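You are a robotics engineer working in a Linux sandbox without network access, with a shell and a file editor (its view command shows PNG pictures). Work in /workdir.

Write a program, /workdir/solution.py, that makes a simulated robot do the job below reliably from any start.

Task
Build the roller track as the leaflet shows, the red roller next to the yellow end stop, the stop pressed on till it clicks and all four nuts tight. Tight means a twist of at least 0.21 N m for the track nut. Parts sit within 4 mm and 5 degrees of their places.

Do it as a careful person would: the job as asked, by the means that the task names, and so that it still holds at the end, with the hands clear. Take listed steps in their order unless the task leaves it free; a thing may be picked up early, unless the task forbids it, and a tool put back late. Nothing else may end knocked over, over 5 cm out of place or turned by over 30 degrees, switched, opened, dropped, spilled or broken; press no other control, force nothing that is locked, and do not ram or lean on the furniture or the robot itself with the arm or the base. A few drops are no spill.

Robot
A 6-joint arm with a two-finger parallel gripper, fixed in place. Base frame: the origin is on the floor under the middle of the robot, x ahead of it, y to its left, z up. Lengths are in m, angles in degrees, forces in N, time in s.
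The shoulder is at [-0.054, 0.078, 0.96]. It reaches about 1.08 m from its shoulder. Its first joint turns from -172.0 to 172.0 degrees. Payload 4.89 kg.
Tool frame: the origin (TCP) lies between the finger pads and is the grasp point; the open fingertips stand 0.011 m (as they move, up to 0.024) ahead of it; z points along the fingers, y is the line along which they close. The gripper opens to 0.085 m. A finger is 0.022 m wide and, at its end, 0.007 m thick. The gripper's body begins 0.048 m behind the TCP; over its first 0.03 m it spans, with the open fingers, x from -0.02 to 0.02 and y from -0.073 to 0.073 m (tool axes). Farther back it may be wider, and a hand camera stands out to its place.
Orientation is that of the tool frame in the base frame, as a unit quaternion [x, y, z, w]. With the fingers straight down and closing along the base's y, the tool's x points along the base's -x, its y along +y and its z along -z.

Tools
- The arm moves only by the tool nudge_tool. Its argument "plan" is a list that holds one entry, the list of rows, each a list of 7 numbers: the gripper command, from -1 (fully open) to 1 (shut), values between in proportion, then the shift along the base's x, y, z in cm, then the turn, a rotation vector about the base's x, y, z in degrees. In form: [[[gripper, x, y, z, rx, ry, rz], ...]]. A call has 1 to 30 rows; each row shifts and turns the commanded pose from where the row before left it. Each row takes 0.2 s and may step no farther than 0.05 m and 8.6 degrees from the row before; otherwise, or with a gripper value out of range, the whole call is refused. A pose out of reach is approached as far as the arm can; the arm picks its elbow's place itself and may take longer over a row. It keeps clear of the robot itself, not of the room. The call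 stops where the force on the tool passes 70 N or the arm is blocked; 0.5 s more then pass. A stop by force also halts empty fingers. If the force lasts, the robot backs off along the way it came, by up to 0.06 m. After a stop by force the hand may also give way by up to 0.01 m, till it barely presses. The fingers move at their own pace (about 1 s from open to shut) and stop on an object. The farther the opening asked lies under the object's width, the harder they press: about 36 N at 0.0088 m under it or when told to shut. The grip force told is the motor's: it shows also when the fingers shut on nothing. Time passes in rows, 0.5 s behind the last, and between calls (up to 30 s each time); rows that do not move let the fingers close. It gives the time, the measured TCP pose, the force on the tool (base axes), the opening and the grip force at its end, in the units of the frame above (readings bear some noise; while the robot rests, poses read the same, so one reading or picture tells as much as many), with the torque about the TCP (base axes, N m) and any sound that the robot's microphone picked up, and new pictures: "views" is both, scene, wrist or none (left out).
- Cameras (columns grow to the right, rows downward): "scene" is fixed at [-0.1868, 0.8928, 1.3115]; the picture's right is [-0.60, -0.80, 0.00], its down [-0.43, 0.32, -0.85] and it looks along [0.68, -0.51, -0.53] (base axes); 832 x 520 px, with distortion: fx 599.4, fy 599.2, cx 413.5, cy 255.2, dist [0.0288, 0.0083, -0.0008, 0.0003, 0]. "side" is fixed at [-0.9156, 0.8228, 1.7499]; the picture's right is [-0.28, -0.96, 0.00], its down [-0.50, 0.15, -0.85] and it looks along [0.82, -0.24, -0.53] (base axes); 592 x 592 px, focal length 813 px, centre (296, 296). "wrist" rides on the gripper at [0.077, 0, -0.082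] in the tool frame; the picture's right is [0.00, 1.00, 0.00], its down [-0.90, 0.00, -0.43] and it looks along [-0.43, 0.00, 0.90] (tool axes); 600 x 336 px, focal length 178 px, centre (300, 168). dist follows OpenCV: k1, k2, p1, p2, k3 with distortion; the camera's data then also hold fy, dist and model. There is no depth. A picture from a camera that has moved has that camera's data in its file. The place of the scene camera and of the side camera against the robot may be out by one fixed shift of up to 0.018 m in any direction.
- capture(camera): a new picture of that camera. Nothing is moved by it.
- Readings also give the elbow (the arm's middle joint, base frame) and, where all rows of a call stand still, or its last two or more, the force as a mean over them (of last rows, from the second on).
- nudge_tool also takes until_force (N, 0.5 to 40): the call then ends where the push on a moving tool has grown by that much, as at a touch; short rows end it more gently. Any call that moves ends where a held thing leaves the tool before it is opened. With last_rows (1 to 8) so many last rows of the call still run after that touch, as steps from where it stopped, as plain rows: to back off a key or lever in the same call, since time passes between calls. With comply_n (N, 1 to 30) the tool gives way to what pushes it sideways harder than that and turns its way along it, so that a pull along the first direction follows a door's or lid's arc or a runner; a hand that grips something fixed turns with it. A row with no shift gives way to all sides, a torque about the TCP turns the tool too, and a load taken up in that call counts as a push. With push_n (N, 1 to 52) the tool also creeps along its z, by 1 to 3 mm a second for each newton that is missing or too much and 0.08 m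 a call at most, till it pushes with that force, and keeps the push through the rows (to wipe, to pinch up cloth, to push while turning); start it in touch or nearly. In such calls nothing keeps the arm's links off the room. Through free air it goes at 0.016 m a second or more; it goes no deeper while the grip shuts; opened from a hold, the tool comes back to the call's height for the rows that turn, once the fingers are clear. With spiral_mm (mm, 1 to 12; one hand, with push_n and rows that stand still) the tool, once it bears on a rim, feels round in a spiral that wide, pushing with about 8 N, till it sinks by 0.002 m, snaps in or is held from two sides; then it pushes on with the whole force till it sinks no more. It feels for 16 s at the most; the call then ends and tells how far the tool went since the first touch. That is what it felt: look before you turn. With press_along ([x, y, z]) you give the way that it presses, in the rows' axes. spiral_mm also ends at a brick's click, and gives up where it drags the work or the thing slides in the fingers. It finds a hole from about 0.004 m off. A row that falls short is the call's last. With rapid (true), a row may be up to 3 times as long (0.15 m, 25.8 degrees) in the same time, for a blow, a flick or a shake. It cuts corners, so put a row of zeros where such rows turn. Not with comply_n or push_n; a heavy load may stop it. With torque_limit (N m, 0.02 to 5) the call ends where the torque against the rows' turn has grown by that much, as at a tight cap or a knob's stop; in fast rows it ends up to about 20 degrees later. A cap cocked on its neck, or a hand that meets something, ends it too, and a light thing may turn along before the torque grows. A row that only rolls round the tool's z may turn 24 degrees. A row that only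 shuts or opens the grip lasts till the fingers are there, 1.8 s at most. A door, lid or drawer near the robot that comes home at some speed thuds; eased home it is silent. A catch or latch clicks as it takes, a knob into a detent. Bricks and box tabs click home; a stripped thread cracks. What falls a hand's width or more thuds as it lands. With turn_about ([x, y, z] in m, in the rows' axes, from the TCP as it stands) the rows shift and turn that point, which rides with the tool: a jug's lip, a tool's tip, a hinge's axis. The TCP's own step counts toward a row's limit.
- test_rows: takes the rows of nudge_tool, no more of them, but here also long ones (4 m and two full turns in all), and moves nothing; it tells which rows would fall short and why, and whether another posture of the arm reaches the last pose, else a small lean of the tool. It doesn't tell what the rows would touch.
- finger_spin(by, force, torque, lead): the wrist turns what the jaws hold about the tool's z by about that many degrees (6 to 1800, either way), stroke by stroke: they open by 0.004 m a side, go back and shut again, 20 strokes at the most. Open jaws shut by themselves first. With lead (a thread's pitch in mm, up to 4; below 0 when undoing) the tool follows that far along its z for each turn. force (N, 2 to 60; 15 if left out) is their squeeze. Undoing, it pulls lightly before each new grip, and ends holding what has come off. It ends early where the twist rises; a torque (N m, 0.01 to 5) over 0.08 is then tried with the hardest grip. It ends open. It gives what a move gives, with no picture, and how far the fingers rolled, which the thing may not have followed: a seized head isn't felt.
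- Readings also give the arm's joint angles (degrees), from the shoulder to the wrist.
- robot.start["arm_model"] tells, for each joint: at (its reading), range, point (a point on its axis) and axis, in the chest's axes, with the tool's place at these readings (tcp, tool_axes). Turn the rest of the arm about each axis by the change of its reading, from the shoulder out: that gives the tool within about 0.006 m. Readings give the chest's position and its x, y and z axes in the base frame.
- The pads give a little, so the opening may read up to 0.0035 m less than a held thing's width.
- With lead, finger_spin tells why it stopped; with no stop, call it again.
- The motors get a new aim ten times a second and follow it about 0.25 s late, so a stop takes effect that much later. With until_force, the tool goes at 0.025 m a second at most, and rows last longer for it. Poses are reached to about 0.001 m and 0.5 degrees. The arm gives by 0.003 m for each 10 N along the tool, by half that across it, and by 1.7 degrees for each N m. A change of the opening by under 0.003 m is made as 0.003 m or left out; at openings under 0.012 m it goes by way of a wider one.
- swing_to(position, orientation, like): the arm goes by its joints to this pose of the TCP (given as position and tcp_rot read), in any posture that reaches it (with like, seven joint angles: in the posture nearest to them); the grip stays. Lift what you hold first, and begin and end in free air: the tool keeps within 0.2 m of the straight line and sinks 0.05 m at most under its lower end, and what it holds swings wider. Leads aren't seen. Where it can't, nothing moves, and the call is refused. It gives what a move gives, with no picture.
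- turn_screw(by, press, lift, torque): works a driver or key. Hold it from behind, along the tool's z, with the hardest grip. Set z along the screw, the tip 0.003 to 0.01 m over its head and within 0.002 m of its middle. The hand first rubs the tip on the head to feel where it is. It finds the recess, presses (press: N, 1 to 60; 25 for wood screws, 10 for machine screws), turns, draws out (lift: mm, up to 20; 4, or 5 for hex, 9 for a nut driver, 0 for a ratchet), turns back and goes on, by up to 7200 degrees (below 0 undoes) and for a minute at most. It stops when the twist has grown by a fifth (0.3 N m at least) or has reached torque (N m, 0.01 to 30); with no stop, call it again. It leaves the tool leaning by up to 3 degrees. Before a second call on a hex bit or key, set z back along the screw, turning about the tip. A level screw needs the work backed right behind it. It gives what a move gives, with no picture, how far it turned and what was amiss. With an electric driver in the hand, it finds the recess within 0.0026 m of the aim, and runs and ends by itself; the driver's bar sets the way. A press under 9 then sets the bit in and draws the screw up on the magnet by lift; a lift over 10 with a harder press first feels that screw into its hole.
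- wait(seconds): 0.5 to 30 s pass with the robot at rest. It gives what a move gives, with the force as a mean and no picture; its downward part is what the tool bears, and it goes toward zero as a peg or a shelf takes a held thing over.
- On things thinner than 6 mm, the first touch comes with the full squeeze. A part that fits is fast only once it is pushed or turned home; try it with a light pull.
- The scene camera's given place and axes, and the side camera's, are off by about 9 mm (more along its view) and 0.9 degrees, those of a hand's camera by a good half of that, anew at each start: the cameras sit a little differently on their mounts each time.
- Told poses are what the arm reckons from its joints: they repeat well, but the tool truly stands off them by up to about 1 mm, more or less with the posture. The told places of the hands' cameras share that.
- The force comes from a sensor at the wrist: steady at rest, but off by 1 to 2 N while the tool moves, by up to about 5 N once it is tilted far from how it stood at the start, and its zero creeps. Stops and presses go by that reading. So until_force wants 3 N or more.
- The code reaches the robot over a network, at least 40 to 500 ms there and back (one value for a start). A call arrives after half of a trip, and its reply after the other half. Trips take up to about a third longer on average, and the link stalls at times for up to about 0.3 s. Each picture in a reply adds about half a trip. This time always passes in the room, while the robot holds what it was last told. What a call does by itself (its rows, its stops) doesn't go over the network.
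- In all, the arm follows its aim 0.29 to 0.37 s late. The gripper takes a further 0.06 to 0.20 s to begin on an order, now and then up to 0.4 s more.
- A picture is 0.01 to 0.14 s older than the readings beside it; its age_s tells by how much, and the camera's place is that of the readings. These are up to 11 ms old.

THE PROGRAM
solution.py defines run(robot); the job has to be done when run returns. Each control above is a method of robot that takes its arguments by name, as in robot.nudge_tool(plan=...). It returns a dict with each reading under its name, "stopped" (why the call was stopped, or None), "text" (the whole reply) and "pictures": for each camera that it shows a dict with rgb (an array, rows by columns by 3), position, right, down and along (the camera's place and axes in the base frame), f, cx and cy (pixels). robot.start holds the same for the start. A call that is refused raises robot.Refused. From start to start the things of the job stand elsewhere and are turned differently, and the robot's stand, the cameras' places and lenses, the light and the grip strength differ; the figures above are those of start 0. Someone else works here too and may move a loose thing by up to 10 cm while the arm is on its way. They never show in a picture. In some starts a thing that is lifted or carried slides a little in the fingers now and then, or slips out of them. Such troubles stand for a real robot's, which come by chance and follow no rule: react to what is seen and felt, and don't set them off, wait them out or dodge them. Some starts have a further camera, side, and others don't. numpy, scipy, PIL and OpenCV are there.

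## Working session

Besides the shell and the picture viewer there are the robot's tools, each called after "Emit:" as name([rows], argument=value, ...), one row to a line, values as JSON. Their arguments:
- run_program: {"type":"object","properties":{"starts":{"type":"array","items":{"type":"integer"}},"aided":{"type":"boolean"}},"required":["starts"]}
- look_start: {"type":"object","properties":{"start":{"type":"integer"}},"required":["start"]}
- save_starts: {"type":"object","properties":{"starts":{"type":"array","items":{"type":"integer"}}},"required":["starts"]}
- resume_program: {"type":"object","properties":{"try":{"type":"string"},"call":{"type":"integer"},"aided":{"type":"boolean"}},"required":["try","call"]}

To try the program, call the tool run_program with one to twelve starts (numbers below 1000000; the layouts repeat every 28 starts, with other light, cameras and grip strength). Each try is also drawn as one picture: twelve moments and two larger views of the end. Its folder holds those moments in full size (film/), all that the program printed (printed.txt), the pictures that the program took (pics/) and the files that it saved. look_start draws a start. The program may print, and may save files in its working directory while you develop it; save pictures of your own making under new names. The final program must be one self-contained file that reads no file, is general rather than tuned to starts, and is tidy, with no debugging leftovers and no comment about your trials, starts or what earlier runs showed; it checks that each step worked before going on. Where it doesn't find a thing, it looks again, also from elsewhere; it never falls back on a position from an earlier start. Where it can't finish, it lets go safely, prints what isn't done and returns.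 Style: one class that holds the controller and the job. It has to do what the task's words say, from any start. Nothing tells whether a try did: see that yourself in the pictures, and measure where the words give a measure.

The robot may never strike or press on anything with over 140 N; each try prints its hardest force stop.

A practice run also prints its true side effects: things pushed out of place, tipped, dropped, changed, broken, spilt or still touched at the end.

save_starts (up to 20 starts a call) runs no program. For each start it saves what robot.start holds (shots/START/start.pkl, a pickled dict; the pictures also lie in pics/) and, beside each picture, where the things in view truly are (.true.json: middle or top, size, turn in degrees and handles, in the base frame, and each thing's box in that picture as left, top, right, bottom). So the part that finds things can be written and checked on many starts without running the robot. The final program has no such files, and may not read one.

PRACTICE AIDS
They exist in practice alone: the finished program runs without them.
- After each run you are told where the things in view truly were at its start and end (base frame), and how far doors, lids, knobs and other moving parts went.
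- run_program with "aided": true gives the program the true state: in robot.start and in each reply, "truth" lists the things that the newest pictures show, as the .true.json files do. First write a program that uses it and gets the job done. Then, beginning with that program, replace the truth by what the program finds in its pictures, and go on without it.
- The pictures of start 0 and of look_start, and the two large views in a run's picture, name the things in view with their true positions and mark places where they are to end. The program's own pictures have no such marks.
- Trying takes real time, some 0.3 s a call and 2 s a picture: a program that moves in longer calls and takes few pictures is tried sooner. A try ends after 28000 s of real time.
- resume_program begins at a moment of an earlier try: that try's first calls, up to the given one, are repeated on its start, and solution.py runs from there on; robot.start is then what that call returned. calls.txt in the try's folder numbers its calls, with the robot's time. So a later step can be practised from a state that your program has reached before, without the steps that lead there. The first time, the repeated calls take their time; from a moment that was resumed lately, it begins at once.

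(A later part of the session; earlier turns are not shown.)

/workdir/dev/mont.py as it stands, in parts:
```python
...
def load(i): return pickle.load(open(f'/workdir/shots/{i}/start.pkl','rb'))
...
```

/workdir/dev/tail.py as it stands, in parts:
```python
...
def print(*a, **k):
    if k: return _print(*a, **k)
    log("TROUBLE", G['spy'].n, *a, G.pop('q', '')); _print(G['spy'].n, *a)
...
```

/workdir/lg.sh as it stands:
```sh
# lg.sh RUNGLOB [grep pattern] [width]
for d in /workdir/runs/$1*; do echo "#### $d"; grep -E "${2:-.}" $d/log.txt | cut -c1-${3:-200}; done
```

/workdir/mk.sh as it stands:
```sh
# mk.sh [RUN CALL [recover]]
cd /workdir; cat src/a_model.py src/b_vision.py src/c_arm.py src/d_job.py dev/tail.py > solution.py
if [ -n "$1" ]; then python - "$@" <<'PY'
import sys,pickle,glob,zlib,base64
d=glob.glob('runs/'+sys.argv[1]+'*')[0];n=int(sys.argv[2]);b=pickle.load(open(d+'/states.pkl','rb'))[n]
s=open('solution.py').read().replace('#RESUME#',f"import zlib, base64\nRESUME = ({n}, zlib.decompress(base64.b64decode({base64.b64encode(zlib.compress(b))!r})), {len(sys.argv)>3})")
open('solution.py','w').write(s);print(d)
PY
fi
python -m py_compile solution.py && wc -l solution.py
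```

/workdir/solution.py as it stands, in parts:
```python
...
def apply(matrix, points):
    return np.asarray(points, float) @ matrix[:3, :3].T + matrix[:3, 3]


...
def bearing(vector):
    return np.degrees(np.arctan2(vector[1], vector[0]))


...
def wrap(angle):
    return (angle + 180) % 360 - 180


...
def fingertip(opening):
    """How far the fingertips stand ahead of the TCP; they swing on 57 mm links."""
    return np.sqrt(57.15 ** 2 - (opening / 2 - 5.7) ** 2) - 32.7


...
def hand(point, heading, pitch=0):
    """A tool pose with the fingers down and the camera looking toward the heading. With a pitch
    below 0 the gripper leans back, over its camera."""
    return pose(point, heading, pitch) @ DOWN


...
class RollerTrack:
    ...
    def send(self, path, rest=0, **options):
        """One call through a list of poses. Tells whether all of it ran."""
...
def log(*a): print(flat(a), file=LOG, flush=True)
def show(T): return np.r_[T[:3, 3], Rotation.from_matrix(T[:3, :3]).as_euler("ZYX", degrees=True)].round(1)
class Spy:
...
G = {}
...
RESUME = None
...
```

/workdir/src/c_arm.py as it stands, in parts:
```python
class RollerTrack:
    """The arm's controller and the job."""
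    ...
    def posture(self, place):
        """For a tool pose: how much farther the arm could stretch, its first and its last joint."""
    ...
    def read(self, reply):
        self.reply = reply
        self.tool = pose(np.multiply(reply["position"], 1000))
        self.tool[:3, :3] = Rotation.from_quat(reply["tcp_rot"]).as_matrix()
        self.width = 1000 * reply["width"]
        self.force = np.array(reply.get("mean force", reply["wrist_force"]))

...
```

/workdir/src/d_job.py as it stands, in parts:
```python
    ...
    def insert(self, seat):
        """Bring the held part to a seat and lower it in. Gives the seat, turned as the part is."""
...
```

View /workdir/start0/pics/000_scene.png

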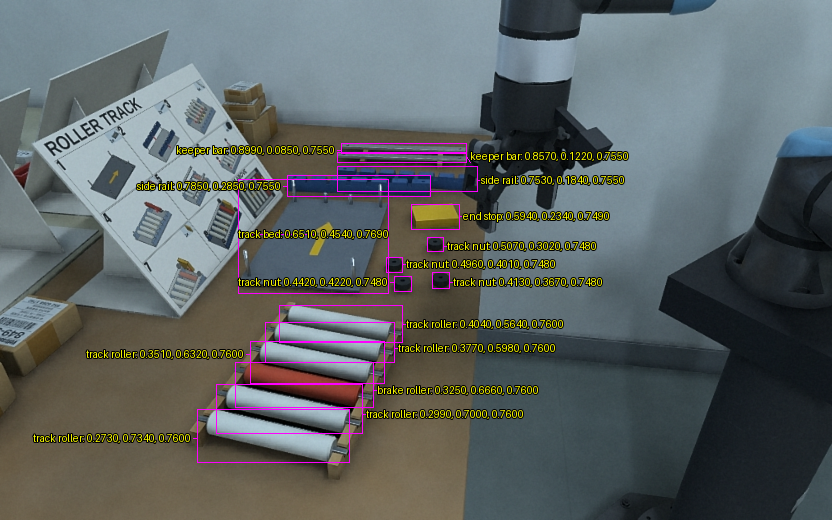

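```bash
cd /workdir && ls runs v dev && ls runs/015_start11 | head -20 && sh lg.sh 015_start11 "==|TROUBLE|!!|tighten" 330 | tail -40
```

```text
dev:
ba.py
ba1.py
cal.npy
crop.py
lay.py
lib.py
mont.py
sheet.py
t1.py
t2.py
t3.py
t4.py
t5.py
t6.py
t7.py
t8.py
tail.py
tail_survey.py
vf.py
x12.py
xbase.py

runs:
003_start0
004_start0
005_start0
006_start0
007_start0
008_start0
009_start0
010_start27
011_start11
011_start13
011_start20
012_start0
013_start0
014_start0
015_start0
015_start11

v:
a.png
b.png
c.png
lay0.png
lay15.png
m0.png
m12.png
m18.png
m24.png
m6.png
w.png
calls.txt
film
film.png
fits.pkl
log.txt
pics
printed.txt
solution.py
states.pkl
== 225 attempt roller 463.0
== 245 attempt red roller 499.1
== 265 attempt bar 536.4
== 302 attempt bar 605.0
== 339 attempt nut 675.9
   !! 354 stopped in row 3: it sank and bears again, or is held from two sides; the commanded pose is now the measured one []
1118 tighten [0.01, -0.01, -0.01, -0.02, -0.02, -0.02, -0.02, -0.01, -0.02, -0.02, 0.12, 0.08, 0.17, 0.13, 0.15, 0.16, 0.15, 0.14, 0.08, -0.06, -0.02, 0.05, 0.19, 0.22, 0.23, 0.18, 0.24, 0.16, 0.2, -0.01, -0.01, 0.18, 0.22, 0.22, 0.16, 0.14, 0.04, -0.03, -0.09, 0.13, 0.23, 0.23, 0.18, 0.12, 0.06, 0.01, -0.11, 0.11, 0.2, 0.27, -0
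== 1120 attempt nut 1696.9
   !! 1134 stopped in row 3: it sank and bears again, or is held from two sides; the commanded pose is now the measured one []
1348 tighten [-0.01, -0.02, -0.02, -0.02, -0.02, -0.02, -0.01, -0.02, -0.01, -0.02, 0.07, 0.08, 0.11, 0.13, 0.13, 0.13, 0.16, 0.19, 0.22, 0.2, 0.24, 0.23, 0.19, 0.18, 0.12, 0.07, 0.0, 0.02, 0.17, 0.0, -0.0, 0.09, 0.01, 0.02, 0.15, 0.24, 0.22, 0.19, 0.17, 0.13, 0.08, -0.03, 0.1, 0.25, 0.3]
== 1350 attempt nut 2049.7
   !! 1364 stopped in row 3: it sank and bears again, or is held from two sides; the commanded pose is now the measured one []
2027 tighten [0.01, -0.01, 0.0, 0.0, -0.0, -0.01, 0.01, -0.0, -0.01, 0.0, -0.03, -0.03, -0.1, -0.04, -0.02, 0.02, 0.02, 0.06, 0.11, 0.11, 0.14, 0.17, 0.26, 0.24, 0.21, 0.19, 0.2, 0.16, 0.01, -0.01, -0.0, 0.18, 0.2, 0.13, 0.05, -0.01, -0.12, 0.1, 0.23, 0.2, 0.19, 0.14, 0.04, 0.04, -0.06, 0.03, 0.23, 0.21, 0.25, 0.2, 0.0, 0.01, 0.
== 2029 attempt nut 2958.9
   !! 2043 stopped in row 3: it sank and bears again, or is held from two sides; the commanded pose is now the measured one []
2265 tighten [0.01, 0.01, 0.01, 0.01, 0.01, 0.0, 0.01, 0.02, 0.01, 0.01, 0.04, 0.06, 0.04, 0.04, 0.07, 0.12, 0.15, 0.13, 0.18, 0.21, 0.19, 0.28, 0.24, 0.27, 0.21, 0.22, 0.14, 0.11, 0.02, 0.01, 0.01, 0.22, 0.16, 0.11, 0.08, -0.03, 0.17, 0.26, 0.25, 0.24, 0.18, 0.12, 0.05, -0.03, 0.12, 0.22, 0.31]
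== 2267 attempt stop 3328.0
   !! 2268 None ['out of reach, approached as far as the arm can: row 6 (row 6: joint 3 at its end (1 is at the shoulder); short by 0.014 m and 7.0 degrees)']
   !! 2269 None ['out of reach, approached as far as the arm can: row 1 (row 1: joint 3 at its end (1 is at the shoulder); short by 0.007 m and 4.0 degrees)']
TROUBLE 2269 Fitting a stop: the arm did not get where it was sent. 
== 2269 recover  3331.1
   !! 2274 None ['out of reach, approached as far as the arm can: row 5 (row 5: joint 3 at its end (1 is at the shoulder); short by 0.011 m and 7.0 degrees)']
   !! 2275 None ['out of reach, approached as far as the arm can: row 1 (row 1: joint 3 at its end (1 is at the shoulder); short by 0.006 m and 4.0 degrees)']
TROUBLE 2275 Fitting a stop: the arm did not get where it was sent. 
== 2275 recover  3348.3
   !! 2279 None ['out of reach, approached as far as the arm can: row 5 (row 5: joint 3 at its end (1 is at the shoulder); short by 0.01 m and 7.0 degrees)']
   !! 2280 None ['out of reach, approached as far as the arm can: row 1 (row 1: joint 3 at its end (1 is at the shoulder); short by 0.006 m and 4.0 degrees)']
TROUBLE 2280 Fitting a stop: the arm did not get where it was sent. 
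== 2280 recover  3364.9
   !! 2284 None ['out of reach, approached as far as the arm can: row 5 (row 5: joint 3 at its end (1 is at the shoulder); short by 0.011 m and 7.0 degrees)']
   !! 2285 None ['out of reach, approached as far as the arm can: row 1 (row 1: joint 3 at its end (1 is at the shoulder); short by 0.006 m and 4.0 degrees)']
TROUBLE 2285 Fitting a stop: the arm did not get where it was sent. 
== 2285 recover  3381.5
   !! 2289 None ['out of reach, approached as far as the arm can: row 5 (row 5: joint 3 at its end (1 is at the shoulder); short by 0.009 m and 6.0 degrees)']
   !! 2290 None ['out of reach, approached as far as the arm can: row 1 (row 1: joint 3 at its end (1 is at the shoulder); short by 0.006 m and 4.0 degrees)']
TROUBLE 2290 Fitting a stop: the arm did not get where it was sent. 
== 2290 recover  3398.2
   !! 2294 None ['out of reach, approached as far as the arm can: row 5 (row 5: joint 3 at its end (1 is at the shoulder); short by 0.011 m and 7.0 degrees)']
   !! 2295 None ['out of reach, approached as far as the arm can: row 1 (row 1: joint 3 at its end (1 is at the shoulder); short by 0.006 m and 4.0 degrees)']
TROUBLE 2295 Fitting a stop: the arm did not get where it was sent. 
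```

```bash
cd /workdir && sed -n '2266,2275p' runs/015_start11/calls.txt | cut -c1-400; python - <<'E'
import pickle,sys
sys.path.insert(0,'.')
import numpy as np
np.set_printoptions(suppress=True,precision=1,linewidth=200)
src=''.join(open('src/'+f).read() for f in ('a_model.py','b_vision.py','c_arm.py','d_job.py'))
exec(src)
st=pickle.load(open('runs/015_start11/states.pkl','rb'))
for n in (2267,2269):
    j=RollerTrack.__new__(RollerTrack);vars(j).update(pickle.loads(st[n]))
    print(j.tool, j.posture(j.tool), j.links, j.bed[:3,3], j.table[:3,3], [(k,p[:3,3]) for k,p in j.loose])
s=pickle.load(open('shots/11/start.pkl','rb'))
print(s['arm_model'])
E
```

```text
2266 3327.0 s nudge_tool
2267 3328.0 s nudge_tool
2268 3330.1 s nudge_tool
2269 3331.1 s nudge_tool
2270 3332.4 s nudge_tool
2271 3336.6 s nudge_tool
2272 3339.8 s nudge_tool
2273 3342.9 s nudge_tool
2274 3347.2 s nudge_tool
2275 3348.3 s nudge_tool
[[  -0.8   -0.6    0.   914.5]
 [  -0.6    0.8   -0.  -287.5]
 [  -0.    -0.    -1.   849.3]
 [   0.     0.     0.     1. ]] (np.float64(15.773245849691648), np.float64(-27.12170453870526), np.float64(-64.82554022459205)) namespace(shoulder=array([ 60.1,  -0.1, 960.1]), tool=np.float64(242.0657000000001), arm=np.float64(816.9337186326011), aside=np.float64(134.03307626896498), wrist=np.float64(100.03377338438658)) [ 834.  -145.5  740.3] [ 901.1 -149.7  739.6] [('stop', array([ 715.2, -516.6,  748.2]))]
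[[  -1.     0.1   -0.2  857.2]
 [   0.1    1.     0.  -350. ]
 [   0.2   -0.    -1.   849.3]
 [   0.     0.     0.     1. ]] (np.float64(0.6646617217190851), np.float64(-31.16807427184559), np.float64(-27.079284634036988)) namespace(shoulder=array([ 60.1,  -0.1, 960.1]), tool=np.float64(242.0657000000001), arm=np.float64(816.9337186326011), aside=np.float64(134.03307626896498), wrist=np.float64(100.03377338438658)) [ 834.  -145.5  740.3] [ 901.1 -149.7  739.6] [('stop', array([ 715.2, -516.6,  748.2]))]
{'at': [14.06, 4.04, 0.0, 109.44, 113.52, 89.97, 14.1], 'range': [[-170.0, 170.0], [-95.0, 112.0], [0.0, 0.0], [2.0, 164.0], [-66.0, 273.0], [-170.0, 170.0], [-175.0, 175.0]], 'point': [[0.06, 0.0, 0.0], [0.0265, 0.1339, 0.0], [0.0265, 0.1339, 0.0], [0.0873, 0.0141, 0.4239], [0.4361, 0.1014, 0.2678], [0.4053, 0.2246, 0.2678], [0.5023, 0.249, 0.1678]], 'axis': [[0.0, 0.0, 1.0], [-0.2429, 0.97, 0.0], [0.0, 0.0, 0.0], [-0.2429, 0.97, 0.0], [0.2429, -0.97, 0.0], [-0.97, -0.2429, -0.0007], [0.0005, 0.0007, -1.0]], 'slides': [False, False, False, False, False, False, False], 'tcp': [0.5024, 0.2491, 0.0258], 'tool_axes': [[-1.0, 0.0007, -0.0005], [0.0007, 1.0, 0.0007], [0.0005, 0.0007, -1.0]]}
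```

```bash
cd /workdir && grep -il "spin" runs/*/calls.txt; for r in runs/00[5-9]*; do echo "## $r"; grep -i -E "spin|twist|torque|rolled" $r/printed.txt | cut -c1-260 | head -12; done; for r in runs/01[45]*; do grep -h " take nut" $r/log.txt | cut -c1-120 | head -3; done
```

```text
runs/007_start0/calls.txt
runs/008_start0/calls.txt
runs/009_start0/calls.txt
## runs/005_start0
## runs/006_start0
## runs/007_start0
## runs/008_start0
## runs/009_start0
34 take nut 28.1 43.4 39.6 [0.3 0.0 -21.0 0.0 -0.2 -0.0] si.68[ 1. -0.  0.1 0. -0. ] ch.48 ch.52
49 take nut 28.1 43.7 39.6 [0.3 0.1 -21.0 0.0 -0.1 -0.0] si.71[ 1. -0.6 0.1 -0.  0. ] ch.35 ch.37
76 take nut 27.2 43.8 39.6 [0.2 0.2 -21.4 0.0 0.1 -0.0] si.69 ch.47 ch.43
```

```bash
cd /workdir && sh lg.sh 015_start0 "." 220 | sed -n 1,30p; sed -n '339,362p' runs/015_start11/calls.txt | tr '\n' ';'; sh lg.sh 015_start11 "^3[3-5][0-9] |^11[2-3][0-9] " 200
```

```text
#### /workdir/runs/015_start0
mount [-0.5 1.9 1.2 -0.4 -0.1 -0.1] bed [650.0 454.3 740.0 -43.8 0.0 0.0] miss 0.227 [0.93, 0.68, 0.94, 0.97, 0.97, 0.92, 0.93]
12 survey rail [214 -28 16 93] rail [261 -124 16 89] roller [-297 -87 20 81] roller [-426 -67 20 81] roller [-256 -94 21 81] roller [-468 -60 20 81] roller [-340 -80 20 81] red roller [-383 -72 20 80] bar [435 -95 15 93]
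== 12 attempt rail 39.2
12 plan_pull [-0.0 -0.0 0.0] []
12 plan_pull [-0.0 -0.0 0.0] []
19 take rail 20.1 35.6 32.0 [0.1 0.2 -20.9 -0.1 0.1 -0.0] si1.00 ch.98 ch.98
26 settle [-0.4 -87.9 77.6 -0.1 -0.2 0.0] [650.8 454.3 740.1 -43.8] ch.77 ch.77 tr.94 tr.94 ch.79 ch.79 tr.95 tr.95
TROUBLE 34 Fitting a rail: it slipped out of the fingers. ['ch.78', 'ch.78']
== 34 recover  86.2
39 survey rail [261 -124 16 89] roller [-426 -66 20 81] roller [-297 -87 20 81] roller [-468 -60 20 81] roller [-256 -94 21 81] roller [-340 -80 20 81] red roller [-383 -72 20 80] bar [435 -95 15 93] bar [379 -98 15 93] 
39 plan_pull [-0.0 -0.0 0.0] []
39 plan_pull [-0.0 -0.0 0.0] []
46 take rail 20.1 35.4 32.0 [0.1 0.3 -21.6 -0.1 -0.2 -0.0] si.97 ch.95 ch.92
54 settle [0.2 -88.3 76.6 -0.1 -0.2 0.1] [650.4 454.3 739.9 -43.8] ch.78 ch.78 tr.94 tr.94 ch.78 ch.78 tr.93 tr.93
66 lower False [0.7 -87.8 54.2 -0.0 0.3 0.1] [-0.4 0.3 -2.0] ch.77 ch.77 ch.57 ch1.00 ch1.00 ch1.00 ch1.00 ch1.00
69 settle [0.5 -88.3 77.0 0.0 0.1 0.2] [650.7 454.2 740.0 -43.8] ch1.00 ch1.00 tr.95 tr.95
81 lower False [0.1 -87.6 54.3 0.1 0.1 -0.3] [-0.1 -0.3 -2.8] ch1.00 ch1.00 ch.97 ch.97 ch.93 ch.89 ch.96 ch.96
85 settle [1.3 -87.5 76.5 0.1 -0.3 -0.1] [650.7 454.2 740.0 -43.8] ch.96 ch1.00 tr.96 tr.96
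97 lower False [0.6 -88.1 54.0 -0.1 0.1 -0.2] [0.0 -0.1 -2.6] ch1.00 ch1.00 ch.93 ch.96 ch.96 ch.98 ch.93 ch.96
100 settle [-1.4 -88.3 77.5 -0.2 0.2 -0.1] [650.8 454.4 740.0 -43.8] ch.93 ch.96 tr.95 tr.95
112 lower False [-0.7 -88.5 53.9 -0.2 0.1 0.2] [0.1 -0.4 -2.6] ch.96 ch.96 ch.91 ch.91 ch.91 ch.91 ch.96 ch.96
115 settle [0.0 -87.0 77.1 -0.2 0.1 0.2] [650.7 454.4 740.0 -43.8] ch.91 ch.91 tr.94 tr.95
123 lower False [-0.4 -87.7 57.2 0.1 1.2 -0.1] [-1.5 -2.2 -2.8] ch.52 ch1.00[ 0.1 -0.3 -0.1 0.  1.4] ch1.00 ch1.00
126 settle [0.2 -88.9 76.8 0.1 -0.2 0.1] [650.9 454.3 740.0 -43.8] ch1.00 ch1.00 tr.96 tr.96
138 lower False [-0.0 -88.8 54.1 0.2 0.1 -0.1] [0.4 -0.4 -2.2] ch1.00 ch.96 ch.96 ch.97 ch1.00 ch1.00 ch1.00 ch1.00
141 settle [-0.2 -88.0 77.4 0.7 0.1 -0.1] [651.0 454.3 740.0 -43.8] ch1.00 ch1.00 tr.94 tr.94
153 lower False [-0.7 -88.5 53.8 0.4 -0.1 0.1] [0.0 -0.4 -2.6] ch.85 ch.96 ch1.00 ch.96 ch1.00 ch1.00 ch1.00 ch1.00
156 settle [0.4 -87.8 77.0 -0.7 0.0 0.2] [650.8 454.4 740.0 -43.8] ch1.00 ch1.00 tr.94 tr.94
168 lower False [-0.2 -88.6 54.4 -0.2 0.3 0.1] [0.1 -0.1 -2.4] ch.58 ch1.00[-0.3 -0.3 0.  0.1 1.1] ch.92 ch1.00 ch.96 ch1.00 ch1.00 ch1.00
339 675.9 s nudge_tool;340 679.4 s nudge_tool;341 681.1 s nudge_tool;342 682.3 s nudge_tool;343 684.1 s nudge_tool;344 685.9 s nudge_tool;345 687.0 s nudge_tool;346 688.8 s nudge_tool;347 690.0 s nudge_tool;348 694.2 s nudge_tool;349 695.9 s nudge_tool;350 697.8 s nudge_tool;351 699.6 s nudge_tool;352 701.1 s nudge_tool;353 702.6 s nudge_tool;354 707.0 s nudge_tool;355 708.4 s nudge_tool;356 712.4 s nudge_tool;357 713.4 s nudge_tool;358 714.5 s nudge_tool;359 715.5 s nudge_tool;360 717.8 s nudge_tool;361 723.2 s nudge_tool;362 725.2 s nudge_tool;#### /workdir/runs/015_start11
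332 settle  [836.8 -145.3 739.8 -93.2]
333 touch -0.4
335 settle  [836.8 -145.3 739.8 -93.2]
336 touch -0.2
339 confirm bar 675.9 tr.60 tr.59 co.78 co.71[ 1.9 0. -0.1 0.3 0. ]
346 take nut 27.5 43.5 39.6 [0.2 0.2 -20.8 -0.0 -0.4 -0.0] si.71 ch.44 ch.45[ 1.  0.2 -0.4 -0. -0.2]
352 settle [-136.0 -87.6 69.3 -146.9 -0.2 -0.2] [838.0 -144.9 739.4 -93.0] ch.49 ch.44 tr.54 tr.52[ 0.1 1.7 -0.3 0.4 -0. ] ch.68 ch.63 tr.58[-0.1 1.1 -0.2 0.1 -0. ] tr.54[-0.1 1.2 -0.2 0.1 -0. ]
354 lower True [-135.8 -90.5 58.1 -146.9 -0.2 0.5] [-0.8 0.2 4.4]
1127 take nut 27.2 43.7 39.6 [0.6 0.2 -20.7 0.0 -0.0 -0.0] si.71 ch.50 ch.46[ 1.1 0.2 -0.3 0. -0.5]
1132 settle [-136.0 87.8 70.1 147.0 0.1 0.2] [835.7 -145.5 739.3 -93.0] ch.43 ch.48 tr.51[ 0.8 -1.1 -0.1 0.1 -0. ] tr.57[ 0.7 -2.6 -0.2 -0. -0. ] ch.77 ch.77 tr.62 tr.61
1134 lower True [-136.2 89.1 58.0 147.0 0.0 -0.1] [1.1 -0.0 4.0]
```

```bash
cd /workdir && for r in runs/00[789]*; do echo "## $r"; ls $r; grep -n spin $r/calls.txt; grep -h -i -E "spin|twist|roll" $r/*.txt | grep -v nudge | cut -c1-300 | head -12; done; sed -n '/finger_spin/,+25p' runs/009_start0/solution.py | head -60
```

```text
## runs/007_start0
calls.txt
film
film.png
log.txt
pics
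printed.txt
solution.py
120:120 299.1 s finger_spin
120 299.1 s finger_spin
spin t 299.1 p [-135.2  -87.7   78.4] dR [ 0.34 -0.65  0.26] F [ 0.1 -0.1  0.4] T [0.06 0.02 0.01] w 0.0413 0.1  ['fingers rolled: 720.0', 'strokes: 6']
fingers rolled: 720.0
## runs/008_start0
calls.txt
film
film.png
log.txt
pics
printed.txt
solution.py
120:120 299.1 s finger_spin
121:121 367.4 s finger_spin
122:122 397.6 s finger_spin
120 299.1 s finger_spin
121 367.4 s finger_spin
122 397.6 s finger_spin
spin t 367.4 p [-135.3  -88.2   76.5] dR [ 2.0100e+00  1.4000e-01 -1.5924e+02] F [ 0.8  0.6 -0.3] T [-0.1   0.08  0.01] w 0.0413 0.1  ['fingers rolled: 1060.0', 'strokes: 7']
spin t 397.6 p [-135.4  -87.7   75.3] dR [-0.64  0.27 -0.07] F [1.  0.2 0.5] T [0.  0.1 0. ] w 0.0413 0.0  ['fingers rolled: 360.0', 'strokes: 3']
twist t 405.5 p [-135.3  -87.8   75.3] dR [ 0.35 -0.04  0.41] F [-0.4  0.6  0.1] T [ 0.05 -0.14  0.07] w 0.0271 36.1  []
## runs/009_start0
calls.txt
film
film.png
log.txt
pics
printed.txt
solution.py
120:120 299.1 s finger_spin
121:121 367.4 s finger_spin
122:122 397.6 s finger_spin
120 299.1 s finger_spin
121 367.4 s finger_spin
122 397.6 s finger_spin
twist 6 t 405.2 p [-135.7  -87.7   75.5] dR [-0.03 -0.46  0.09] F [1.  0.6 0.3] T [-0.03  0.11  0.02] w 0.0277 35.7  []
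twist 12 t 406.9 p [-135.7  -87.6   75.4] dR [-0.06 -0.45  0.23] F [0.9 0.5 0.3] T [-0.02  0.05  0.  ] w 0.0277 35.9  []
twist 18 t 408.7 p [-135.7  -87.6   75.4] dR [-0.19 -0.43  0.18] F [0.5 0.1 0.2] T [ 0.1  -0.12  0.  ] w 0.0277 35.9  []
twist 24 t 410.4 p [-135.7  -87.6   75.4] dR [ 0.12 -0.5   0.43] F [ 0.1  3.2 -0.1] T [0.06 0.3  0.05] w 0.0277 35.8  []
twist 30 t 412.2 p [-135.6  -87.5   75.3] dR [-0.13 -0.44  0.51] F [-0.1  3.7 -0.1] T [-0.   -0.21  0.05] w 0.0277 35.8  []
twist 36 t 414.0 p [-135.5  -87.6   75.3] dR [-0.26 -0.39  0.62] F [ 1.   0.4 -0.1] T [-0.08  0.02  0.06] w 0.0277 36.1  []
twist 42 t 415.7 p [-135.5  -87.5   75.2] dR [-0.24 -0.27  0.41] F [ 0.8  0.1 -0. ] T [-0.03 -0.23  0.2 ] w 0.0277 35.6  []
twist 48 t 417.5 p [-135.5  -87.5   75.1] dR [-0.46 -0.16  0.71] F [ 0.6  0.3 -0. ] T [ 0.01 -0.05  0.31] w 0.0277 35.7  []
twist 54 t 419.2 p [-135.4  -87.5   75.1] dR [-0.47 -0.14  0.94] F [0.8 0.2 0.2] T [0.2  0.33 0.28] w 0.0277 35.3  []
```

```bash
cd /workdir && cat > dev/x1.py <<'E'

def run(robot):
    G['spy'] = spy = Spy(robot)
    G['j'] = j = RollerTrack.__new__(RollerTrack); vars(j).update(pickle.loads(RESUME[1])); j.robot = spy; j.read(robot.start); spy.n = 354
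    j.aim = j.tool; j.opening = 0
    self = j
    def say(*a): log(spy.n, j.reply['time'], *a, 'w', round(j.width,1), j.reply['grasp_force'], 'T', j.reply['ft_torque'], 'F', j.force, 'head', round(wrap(bearing(-j.tool[:3,0])-outward),1), j.reply['stopped'], [l for l in j.reply['text'].split('\n') if l.startswith('heard')])
    tips = apply(self.tool, fingertip(self.width) * Z)
    outward, width = self.outward(tips), self.width
    def at(turn): return hand(tips + fingertip(width) * Z, outward + turn)
    def now(): return wrap(bearing(-self.aim[:3, 0]) - outward)
    def turn_to(end, step, **k):
        a = now(); n = int(abs(end - a) / step) + 1
        ok = self.send([at(t) for t in np.linspace(a, end, n + 1)], **k)
        if not ok: self.aim = at(wrap(bearing(-self.tool[:3, 0]) - outward))
        return ok
    try:
        self.aim = at(now())
        for i in range(14):
            self.opening = 38
            tips[2] = max(tips[2] - 2, self.bed[2, 3] + 47)
            turn_to(120, 25, rapid=True); say('back')
            self.opening = width - 2
            ok = turn_to(-120, 25, rapid=True, torque_limit=0.1); say('fwd', ok, show(inv(j.bed) @ j.tool)[:3])
            if not ok: break
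        log(j.reply['text'])
        for lim, step in ((0.15, 3), (0.2, 3), (0.25, 3), (0.3, 3), (0.35, 3), (0.35, 7), (0.4, 7), (0.5, 7)):
            self.opening = 38
            turn_to(60, 25, rapid=True); say('back')
            self.opening = 0
            ok = turn_to(60 - 28 * step, step + 0.01, torque_limit=lim); say('tight', lim, step, ok)
        log(j.reply['text'])
        self.opening = 38
        turn_to(0, 25, rapid=True); say('back')
        for tq in (0.25, 0.35):
            j.read(spy.finger_spin(by=120, torque=tq, lead=1)); say('spin'); log(j.reply['text'])
    except Exception:
        log(traceback.format_exc())
E
sh mk.sh 015_start11 339 && cat dev/x1.py >> solution.py
```

```text
runs/015_start11
1397 solution.py
```

Emit:
resume_program(try="runs/015_start11", call=354)

```text
start 11: the program ran to its end; ended at 828 s after 37 calls; force stops 0; side effects: none; picture: runs/016_start11/film.png
truly, at the start (base frame, m): track bed middle [0.901, -0.15, 0.769], turned -93.0 degrees; side rail middle [0.891, -0.366, 0.755], turned -4.0 degrees; keeper bar middle [0.951, -0.502, 0.755], turned -18.0 degrees; side rail middle [0.871, -0.417, 0.755], turned 1.0 degrees; keeper bar middle [0.934, -0.556, 0.755], turned -18.0 degrees; track roller middle [0.913, 0.175, 0.76], turned -90.0 degrees; track roller middle [0.913, 0.132, 0.76], turned -90.0 degrees; track roller middle [0.913, 0.089, 0.76], turned -90.0 degrees; track roller middle [0.913, 0.304, 0.76], turned -90.0 degrees; track roller middle [0.913, 0.261, 0.76], turned -90.0 degrees; brake roller middle [0.913, 0.218, 0.76], turned -90.0 degrees; track nut middle [0.729, -0.051, 0.748], turned -75.0 degrees; track nut middle [0.687, 0.062, 0.748], turned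 42.0 degrees; track nut middle [0.743, 0.003, 0.748], turned -46.0 degrees; track nut middle [0.719, -0.142, 0.748], turned -118.0 degrees; end stop middle [0.701, -0.261, 0.749], turned -25.0 degrees
truly, at the end (base frame, m): track bed middle [0.836, -0.146, 0.769], turned -93.0 degrees; side rail middle [0.747, -0.14, 0.763], turned -93.0 degrees; keeper bar middle [0.923, -0.15, 0.781], turned -93.0 degrees; side rail middle [0.924, -0.15, 0.763], turned -93.0 degrees; keeper bar middle [0.748, -0.141, 0.781], turned -93.0 degrees; track roller middle [0.832, -0.209, 0.772], turned -93.0 degrees; track roller middle [0.834, -0.167, 0.772], turned -93.0 degrees; track roller middle [0.836, -0.123, 0.772], turned -93.0 degrees; track roller middle [0.841, -0.08, 0.772], turned -93.0 degrees; track roller middle [0.841, -0.038, 0.772], turned -93.0 degrees; brake roller middle [0.829, -0.252, 0.772], turned -93.0 degrees; track nut middle [0.69, 0.126, 0.748], turned -53.0 degrees; track nut middle [0.756, -0.005, 0.792], turned 155.0 degrees; track nut middle [0.745, 0.099, 0.748], turned -25.0 degrees; track nut middle [0.689, -0.37, 0.748], turned -106.0 degrees; end stop middle [0.715, -0.516, 0.749], turned -38.0 degrees
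```

```bash
cd /workdir && cut -c1-230 runs/016_start11/log.txt
```

```text
355 708.2 back w 38.4 0.1 T [0.01, 0.02, 0.0] F [0.3 -0.1 1.4] head 120.0 None []
356 711.8 fwd True [-133.8 -89.2 75.9] w 28.1 16.4 T [-0.07, 0.07, 0.02] F [-1.5 -3.2 0.8] head -120.3 None []
357 714.9 back w 38.1 0.0 T [-0.07, 0.09, -0.01] F [0.7 0.5 1.1] head 120.0 None []
358 719.7 fwd True [-133.6 -89.3 74.0] w 27.5 20.7 T [-0.04, 0.23, 0.01] F [-0.1 -3.7 1.4] head -120.2 None []
359 722.8 back w 37.6 0.1 T [0.02, 0.02, -0.02] F [0.3 0.0 1.0] head 120.2 None []
360 726.8 fwd True [-133.8 -89.1 71.4] w 27.5 20.3 T [-0.05, 0.03, 0.01] F [-0.9 -3.0 0.3] head -120.3 None []
361 729.8 back w 37.6 0.0 T [0.05, 0.06, 0.0] F [0.5 -0.3 0.5] head 120.2 None []
362 733.9 fwd True [-133.8 -89.3 70.0] w 27.5 20.2 T [-0.05, -0.09, 0.02] F [-1.4 -3.0 0.9] head -120.4 None []
363 737.3 back w 37.6 0.1 T [0.0, -0.02, -0.02] F [0.0 0.0 1.0] head 120.1 None []
364 741.0 fwd True [-133.9 -89.1 70.2] w 27.5 16.4 T [-0.03, 0.02, 0.01] F [-1.2 -3.4 1.3] head -120.4 None []
365 744.9 back w 37.6 0.1 T [-0.04, 0.04, -0.01] F [0.5 0.2 1.1] head 120.3 None []
366 748.9 fwd True [-133.8 -89.4 69.7] w 27.5 21.2 T [-0.09, -0.03, 0.01] F [-1.0 -2.6 0.6] head -120.4 None []
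367 752.3 back w 38.4 0.0 T [-0.07, -0.01, 0.0] F [0.1 0.6 1.2] head 119.9 None []
368 755.6 fwd True [-133.7 -89.1 70.0] w 27.5 16.7 T [-0.01, 0.13, 0.01] F [0.1 -3.3 1.1] head -120.3 None []
369 758.8 back w 37.6 0.0 T [-0.03, -0.03, -0.02] F [0.0 0.2 0.7] head 120.3 None []
370 762.8 fwd True [-133.8 -89.3 70.0] w 27.5 21.3 T [-0.13, 0.03, 0.0] F [-0.7 -2.7 1.4] head -120.3 None []
371 766.2 back w 38.4 0.0 T [-0.05, 0.01, -0.02] F [0.1 0.4 1.2] head 120.2 None []
372 770.0 fwd False [-133.8 -89.1 70.0] w 27.5 20.7 T [-0.09, 0.02, -0.12] F [0.7 0.2 1.3] head -109.1 stopped in row 11: the torque grew by the amount asked; the commanded pose is now the measured one []
time: 770.0
position: [0.7554, -0.0061, 0.8098]
tcp_rot: [0.817, 0.577, 0.003, 0.004]
wrist_force: [0.7, 0.2, 1.3]
ft_torque: [-0.09, 0.02, -0.12]
width: 0.0275
grasp_force: 20.7
joint angles: [-11.6, 39.3, 0.0, 88.1, 127.9, 90.1, 98.0]
elbow: [0.3248, -0.0469, 1.2889]
joints allow a turn about the tool's z of: [70.0, -270.0]
chest position: [0.0001, -0.0001, 0.9601]
chest axes: [[1.0, 0.0, 0.0], [0.0, 1.0, 0.0], [0.0, 0.0, 1.0]]
stopped in row 11: the torque grew by the amount asked; the commanded pose is now the measured one
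373 772.7 back w 38.4 0.0 T [-0.08, 0.06, -0.02] F [0.6 0.7 0.3] head 60.2 None []
374 774.7 tight 0.15 3 False w 28.1 43.7 T [0.17, 0.17, -0.08] F [1.3 0.1 1.2] head 54.5 stopped in row 4: the torque grew by the amount asked; the commanded pose is now the measured one []
375 776.3 back w 38.4 0.0 T [0.01, 0.06, -0.02] F [0.6 0.0 0.2] head 60.2 None []
376 778.5 tight 0.2 3 False w 28.1 43.7 T [0.12, 0.25, -0.13] F [1.5 0.5 0.5] head 55.3 stopped in row 4: the torque grew by the amount asked; the commanded pose is now the measured one []
377 780.2 back w 38.4 0.0 T [0.04, 0.03, -0.02] F [0.3 -0.2 1.0] head 60.4 None []
378 782.2 tight 0.25 3 False w 27.5 44.0 T [-0.11, -0.12, -0.23] F [0.7 0.2 1.3] head 55.3 stopped in row 4: the torque grew by the amount asked; the commanded pose is now the measured one []
379 783.9 back w 38.4 0.0 T [-0.07, 0.02, -0.02] F [0.4 0.6 0.9] head 60.3 None []
380 785.9 tight 0.3 3 False w 27.2 43.4 T [-0.09, -0.04, -0.28] F [0.3 0.3 0.8] head 55.7 stopped in row 4: the torque grew by the amount asked; the commanded pose is now the measured one []
381 787.6 back w 38.1 0.0 T [-0.03, 0.07, -0.02] F [0.6 0.3 0.6] head 60.3 None []
382 789.6 tight 0.35 3 False w 27.2 44.1 T [-0.17, -0.24, -0.32] F [1.1 0.9 0.8] head 55.4 stopped in row 4: the torque grew by the amount asked; the commanded pose is now the measured one []
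383 791.3 back w 38.1 0.1 T [-0.16, 0.07, -0.03] F [0.6 1.2 1.0] head 60.4 None []
384 793.3 tight 0.35 7 False w 27.2 44.0 T [-0.19, -0.03, -0.35] F [0.8 1.6 0.8] head 54.3 stopped in row 4: the torque grew by the amount asked; the commanded pose is now the measured one []
385 794.8 back w 38.1 0.2 T [-0.13, 0.05, -0.02] F [0.5 0.9 1.3] head 60.7 None []
386 796.9 tight 0.4 7 False w 27.2 44.5 T [-0.13, -0.36, -0.36] F [1.0 1.1 0.9] head 52.1 stopped in row 4: the torque grew by the amount asked; the commanded pose is now the measured one []
387 798.5 back w 38.1 0.1 T [-0.04, 0.02, -0.02] F [0.3 0.3 1.0] head 60.4 None []
388 801.0 tight 0.5 7 False w 26.9 43.3 T [-0.1, 0.0, -0.47] F [0.3 0.8 1.0] head 44.5 stopped in row 4: the torque grew by the amount asked; the commanded pose is now the measured one []
time: 801.0
position: [0.7567, -0.0048, 0.8094]
tcp_rot: [-0.375, 0.927, 0.003, 0.003]
wrist_force: [0.3, 0.8, 1.0]
ft_torque: [-0.1, 0.0, -0.47]
width: 0.0269
grasp_force: 43.3
joint angles: [-11.7, 39.5, 0.0, 87.7, 127.3, 89.5, -55.8]
elbow: [0.326, -0.048, 1.2879]
joints allow a turn about the tool's z of: [230.0, -110.0]
chest position: [0.0001, -0.0001, 0.9601]
chest axes: [[1.0, 0.0, 0.0], [0.0, 1.0, 0.0], [0.0, 0.0, 1.0]]
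stopped in row 4: the torque grew by the amount asked; the commanded pose is now the measured one
389 802.6 back w 38.1 0.0 T [-0.04, 0.09, -0.02] F [0.8 0.3 0.5] head 1.1 None []
   !! 390 the twist at the wrist rose to the torque asked for []
390 815.2 spin w 41.1 0.0 T [-0.02, -0.01, -0.01] F [0.08 0.36 0.68] head 1.3 the twist at the wrist rose to the torque asked for []
time: 815.2
position: [0.7564, -0.0058, 0.8087]
tcp_rot: [-0.008, 1.0, 0.001, 0.003]
wrist_force: [0.0, 0.3, 0.9]
mean force: [0.08, 0.36, 0.68]
ft_torque: [-0.02, -0.01, -0.01]
width: 0.0411
grasp_force: 0.0
joint angles: [-11.6, 39.5, 0.0, 87.9, 127.7, 89.8, -12.5]
elbow: [0.3259, -0.048, 1.2879]
chest position: [0.0001, -0.0001, 0.9601]
chest axes: [[1.0, 0.0, 0.0], [0.0, 1.0, 0.0], [0.0, 0.0, 1.0]]
fingers rolled: 0.0
strokes: 2
stopped: the twist at the wrist rose to the torque asked for
   !! 391 the twist at the wrist rose to the torque asked for []
391 828.0 spin w 40.8 0.1 T [-0.02, 0.06, -0.02] F [0.47 0.06 0.78] head -8.5 the twist at the wrist rose to the torque asked for []
time: 828.0
position: [0.7564, -0.0059, 0.8087]
tcp_rot: [0.078, 0.997, 0.001, 0.004]
wrist_force: [0.6, 0.1, 0.7]
mean force: [0.47, 0.06, 0.78]
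ft_torque: [-0.02, 0.06, -0.02]
width: 0.0408
grasp_force: 0.1
joint angles: [-11.6, 39.5, 0.0, 87.9, 127.8, 89.9, -2.6]
elbow: [0.326, -0.047, 1.288]
chest position: [0.0001, -0.0001, 0.9601]
chest axes: [[1.0, 0.0, 0.0], [0.0, 1.0, 0.0], [0.0, 0.0, 1.0]]
fingers rolled: 8.0
strokes: 2
stopped: the twist at the wrist rose to the torque asked for
```

```bash
cd /workdir && cat dev/vf.py && python dev/vf.py 015_start11 2 1 350:track 1130:track
```

```text
"""vf.py RUN [scale cols] call[:who] ...  draws logged fits"""
sys=__import__('sys');sys.path.insert(0,'/workdir/dev')
from lib import *
def pics(d):
    return [(f,np.array(json.load(open(f[:-4]+'.json'))['position'])*1000) for f in sorted(glob.glob(d+'/pics/*wrist.png'))]
def view_of(d,F,P):
    c=[f for f,p in P if norm(p-F['told'][:3,3])<1e-3]
    f=min(c,key=lambda f:abs(int(f.split('/')[-1].split('_')[0])-F['n']))
    return make_view(loadpic(f),inv(F['told'])@F['camera'],F['gain'],F['tool'],F['width'])
if __name__=='__main__':
    d=glob.glob('/workdir/runs/'+sys.argv[1]+'*')[0];sc=float(sys.argv[2]);cols=int(sys.argv[3])
    FS=pickle.load(open(d+'/fits.pkl','rb'));P=pics(d);ims=[]
    for a in sys.argv[4:]:
        n,*w=a.split(':');n=max(F['n'] for F in FS if F['n']<=int(n))
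        fs=[F for F in FS if F['n']==n and (not w or F['who'].startswith(w[0]))]
        v=view_of(d,[F for F in FS if F['n']==n][0],P)
        best={}
        for F in fs:
            if F['who'] not in best or F['quality']>best[F['who']]['quality']+.05: best[F['who']]=F
        im=v.rgb.clip(0,255).astype('u1');im=cv2.resize(im,None,fx=sc,fy=sc,interpolation=cv2.INTER_CUBIC)
        for i,F in enumerate(best.values()):
            e=outline(v,[(k,F['motion']@p) for k,p in F['parts']],F['others']);m=measure(v,e,1.5)
            for p,s,x in zip(e.pixels,e.sharp,m): cv2.circle(im,tuple(((p+.5)*sc-.5).round().astype(int).tolist()),1,((0,255,0) if abs(x)<.9 else (255,0,0)) if s else (255,255,0),-1)
            cv2.putText(im,f"{n} {F['who']} {F['quality']:.2f}",(5,20+20*i),0,.6,(0,255,255),2)
        ims.append(im)
    tile(ims,'/workdir/v/a.png',cols)
```

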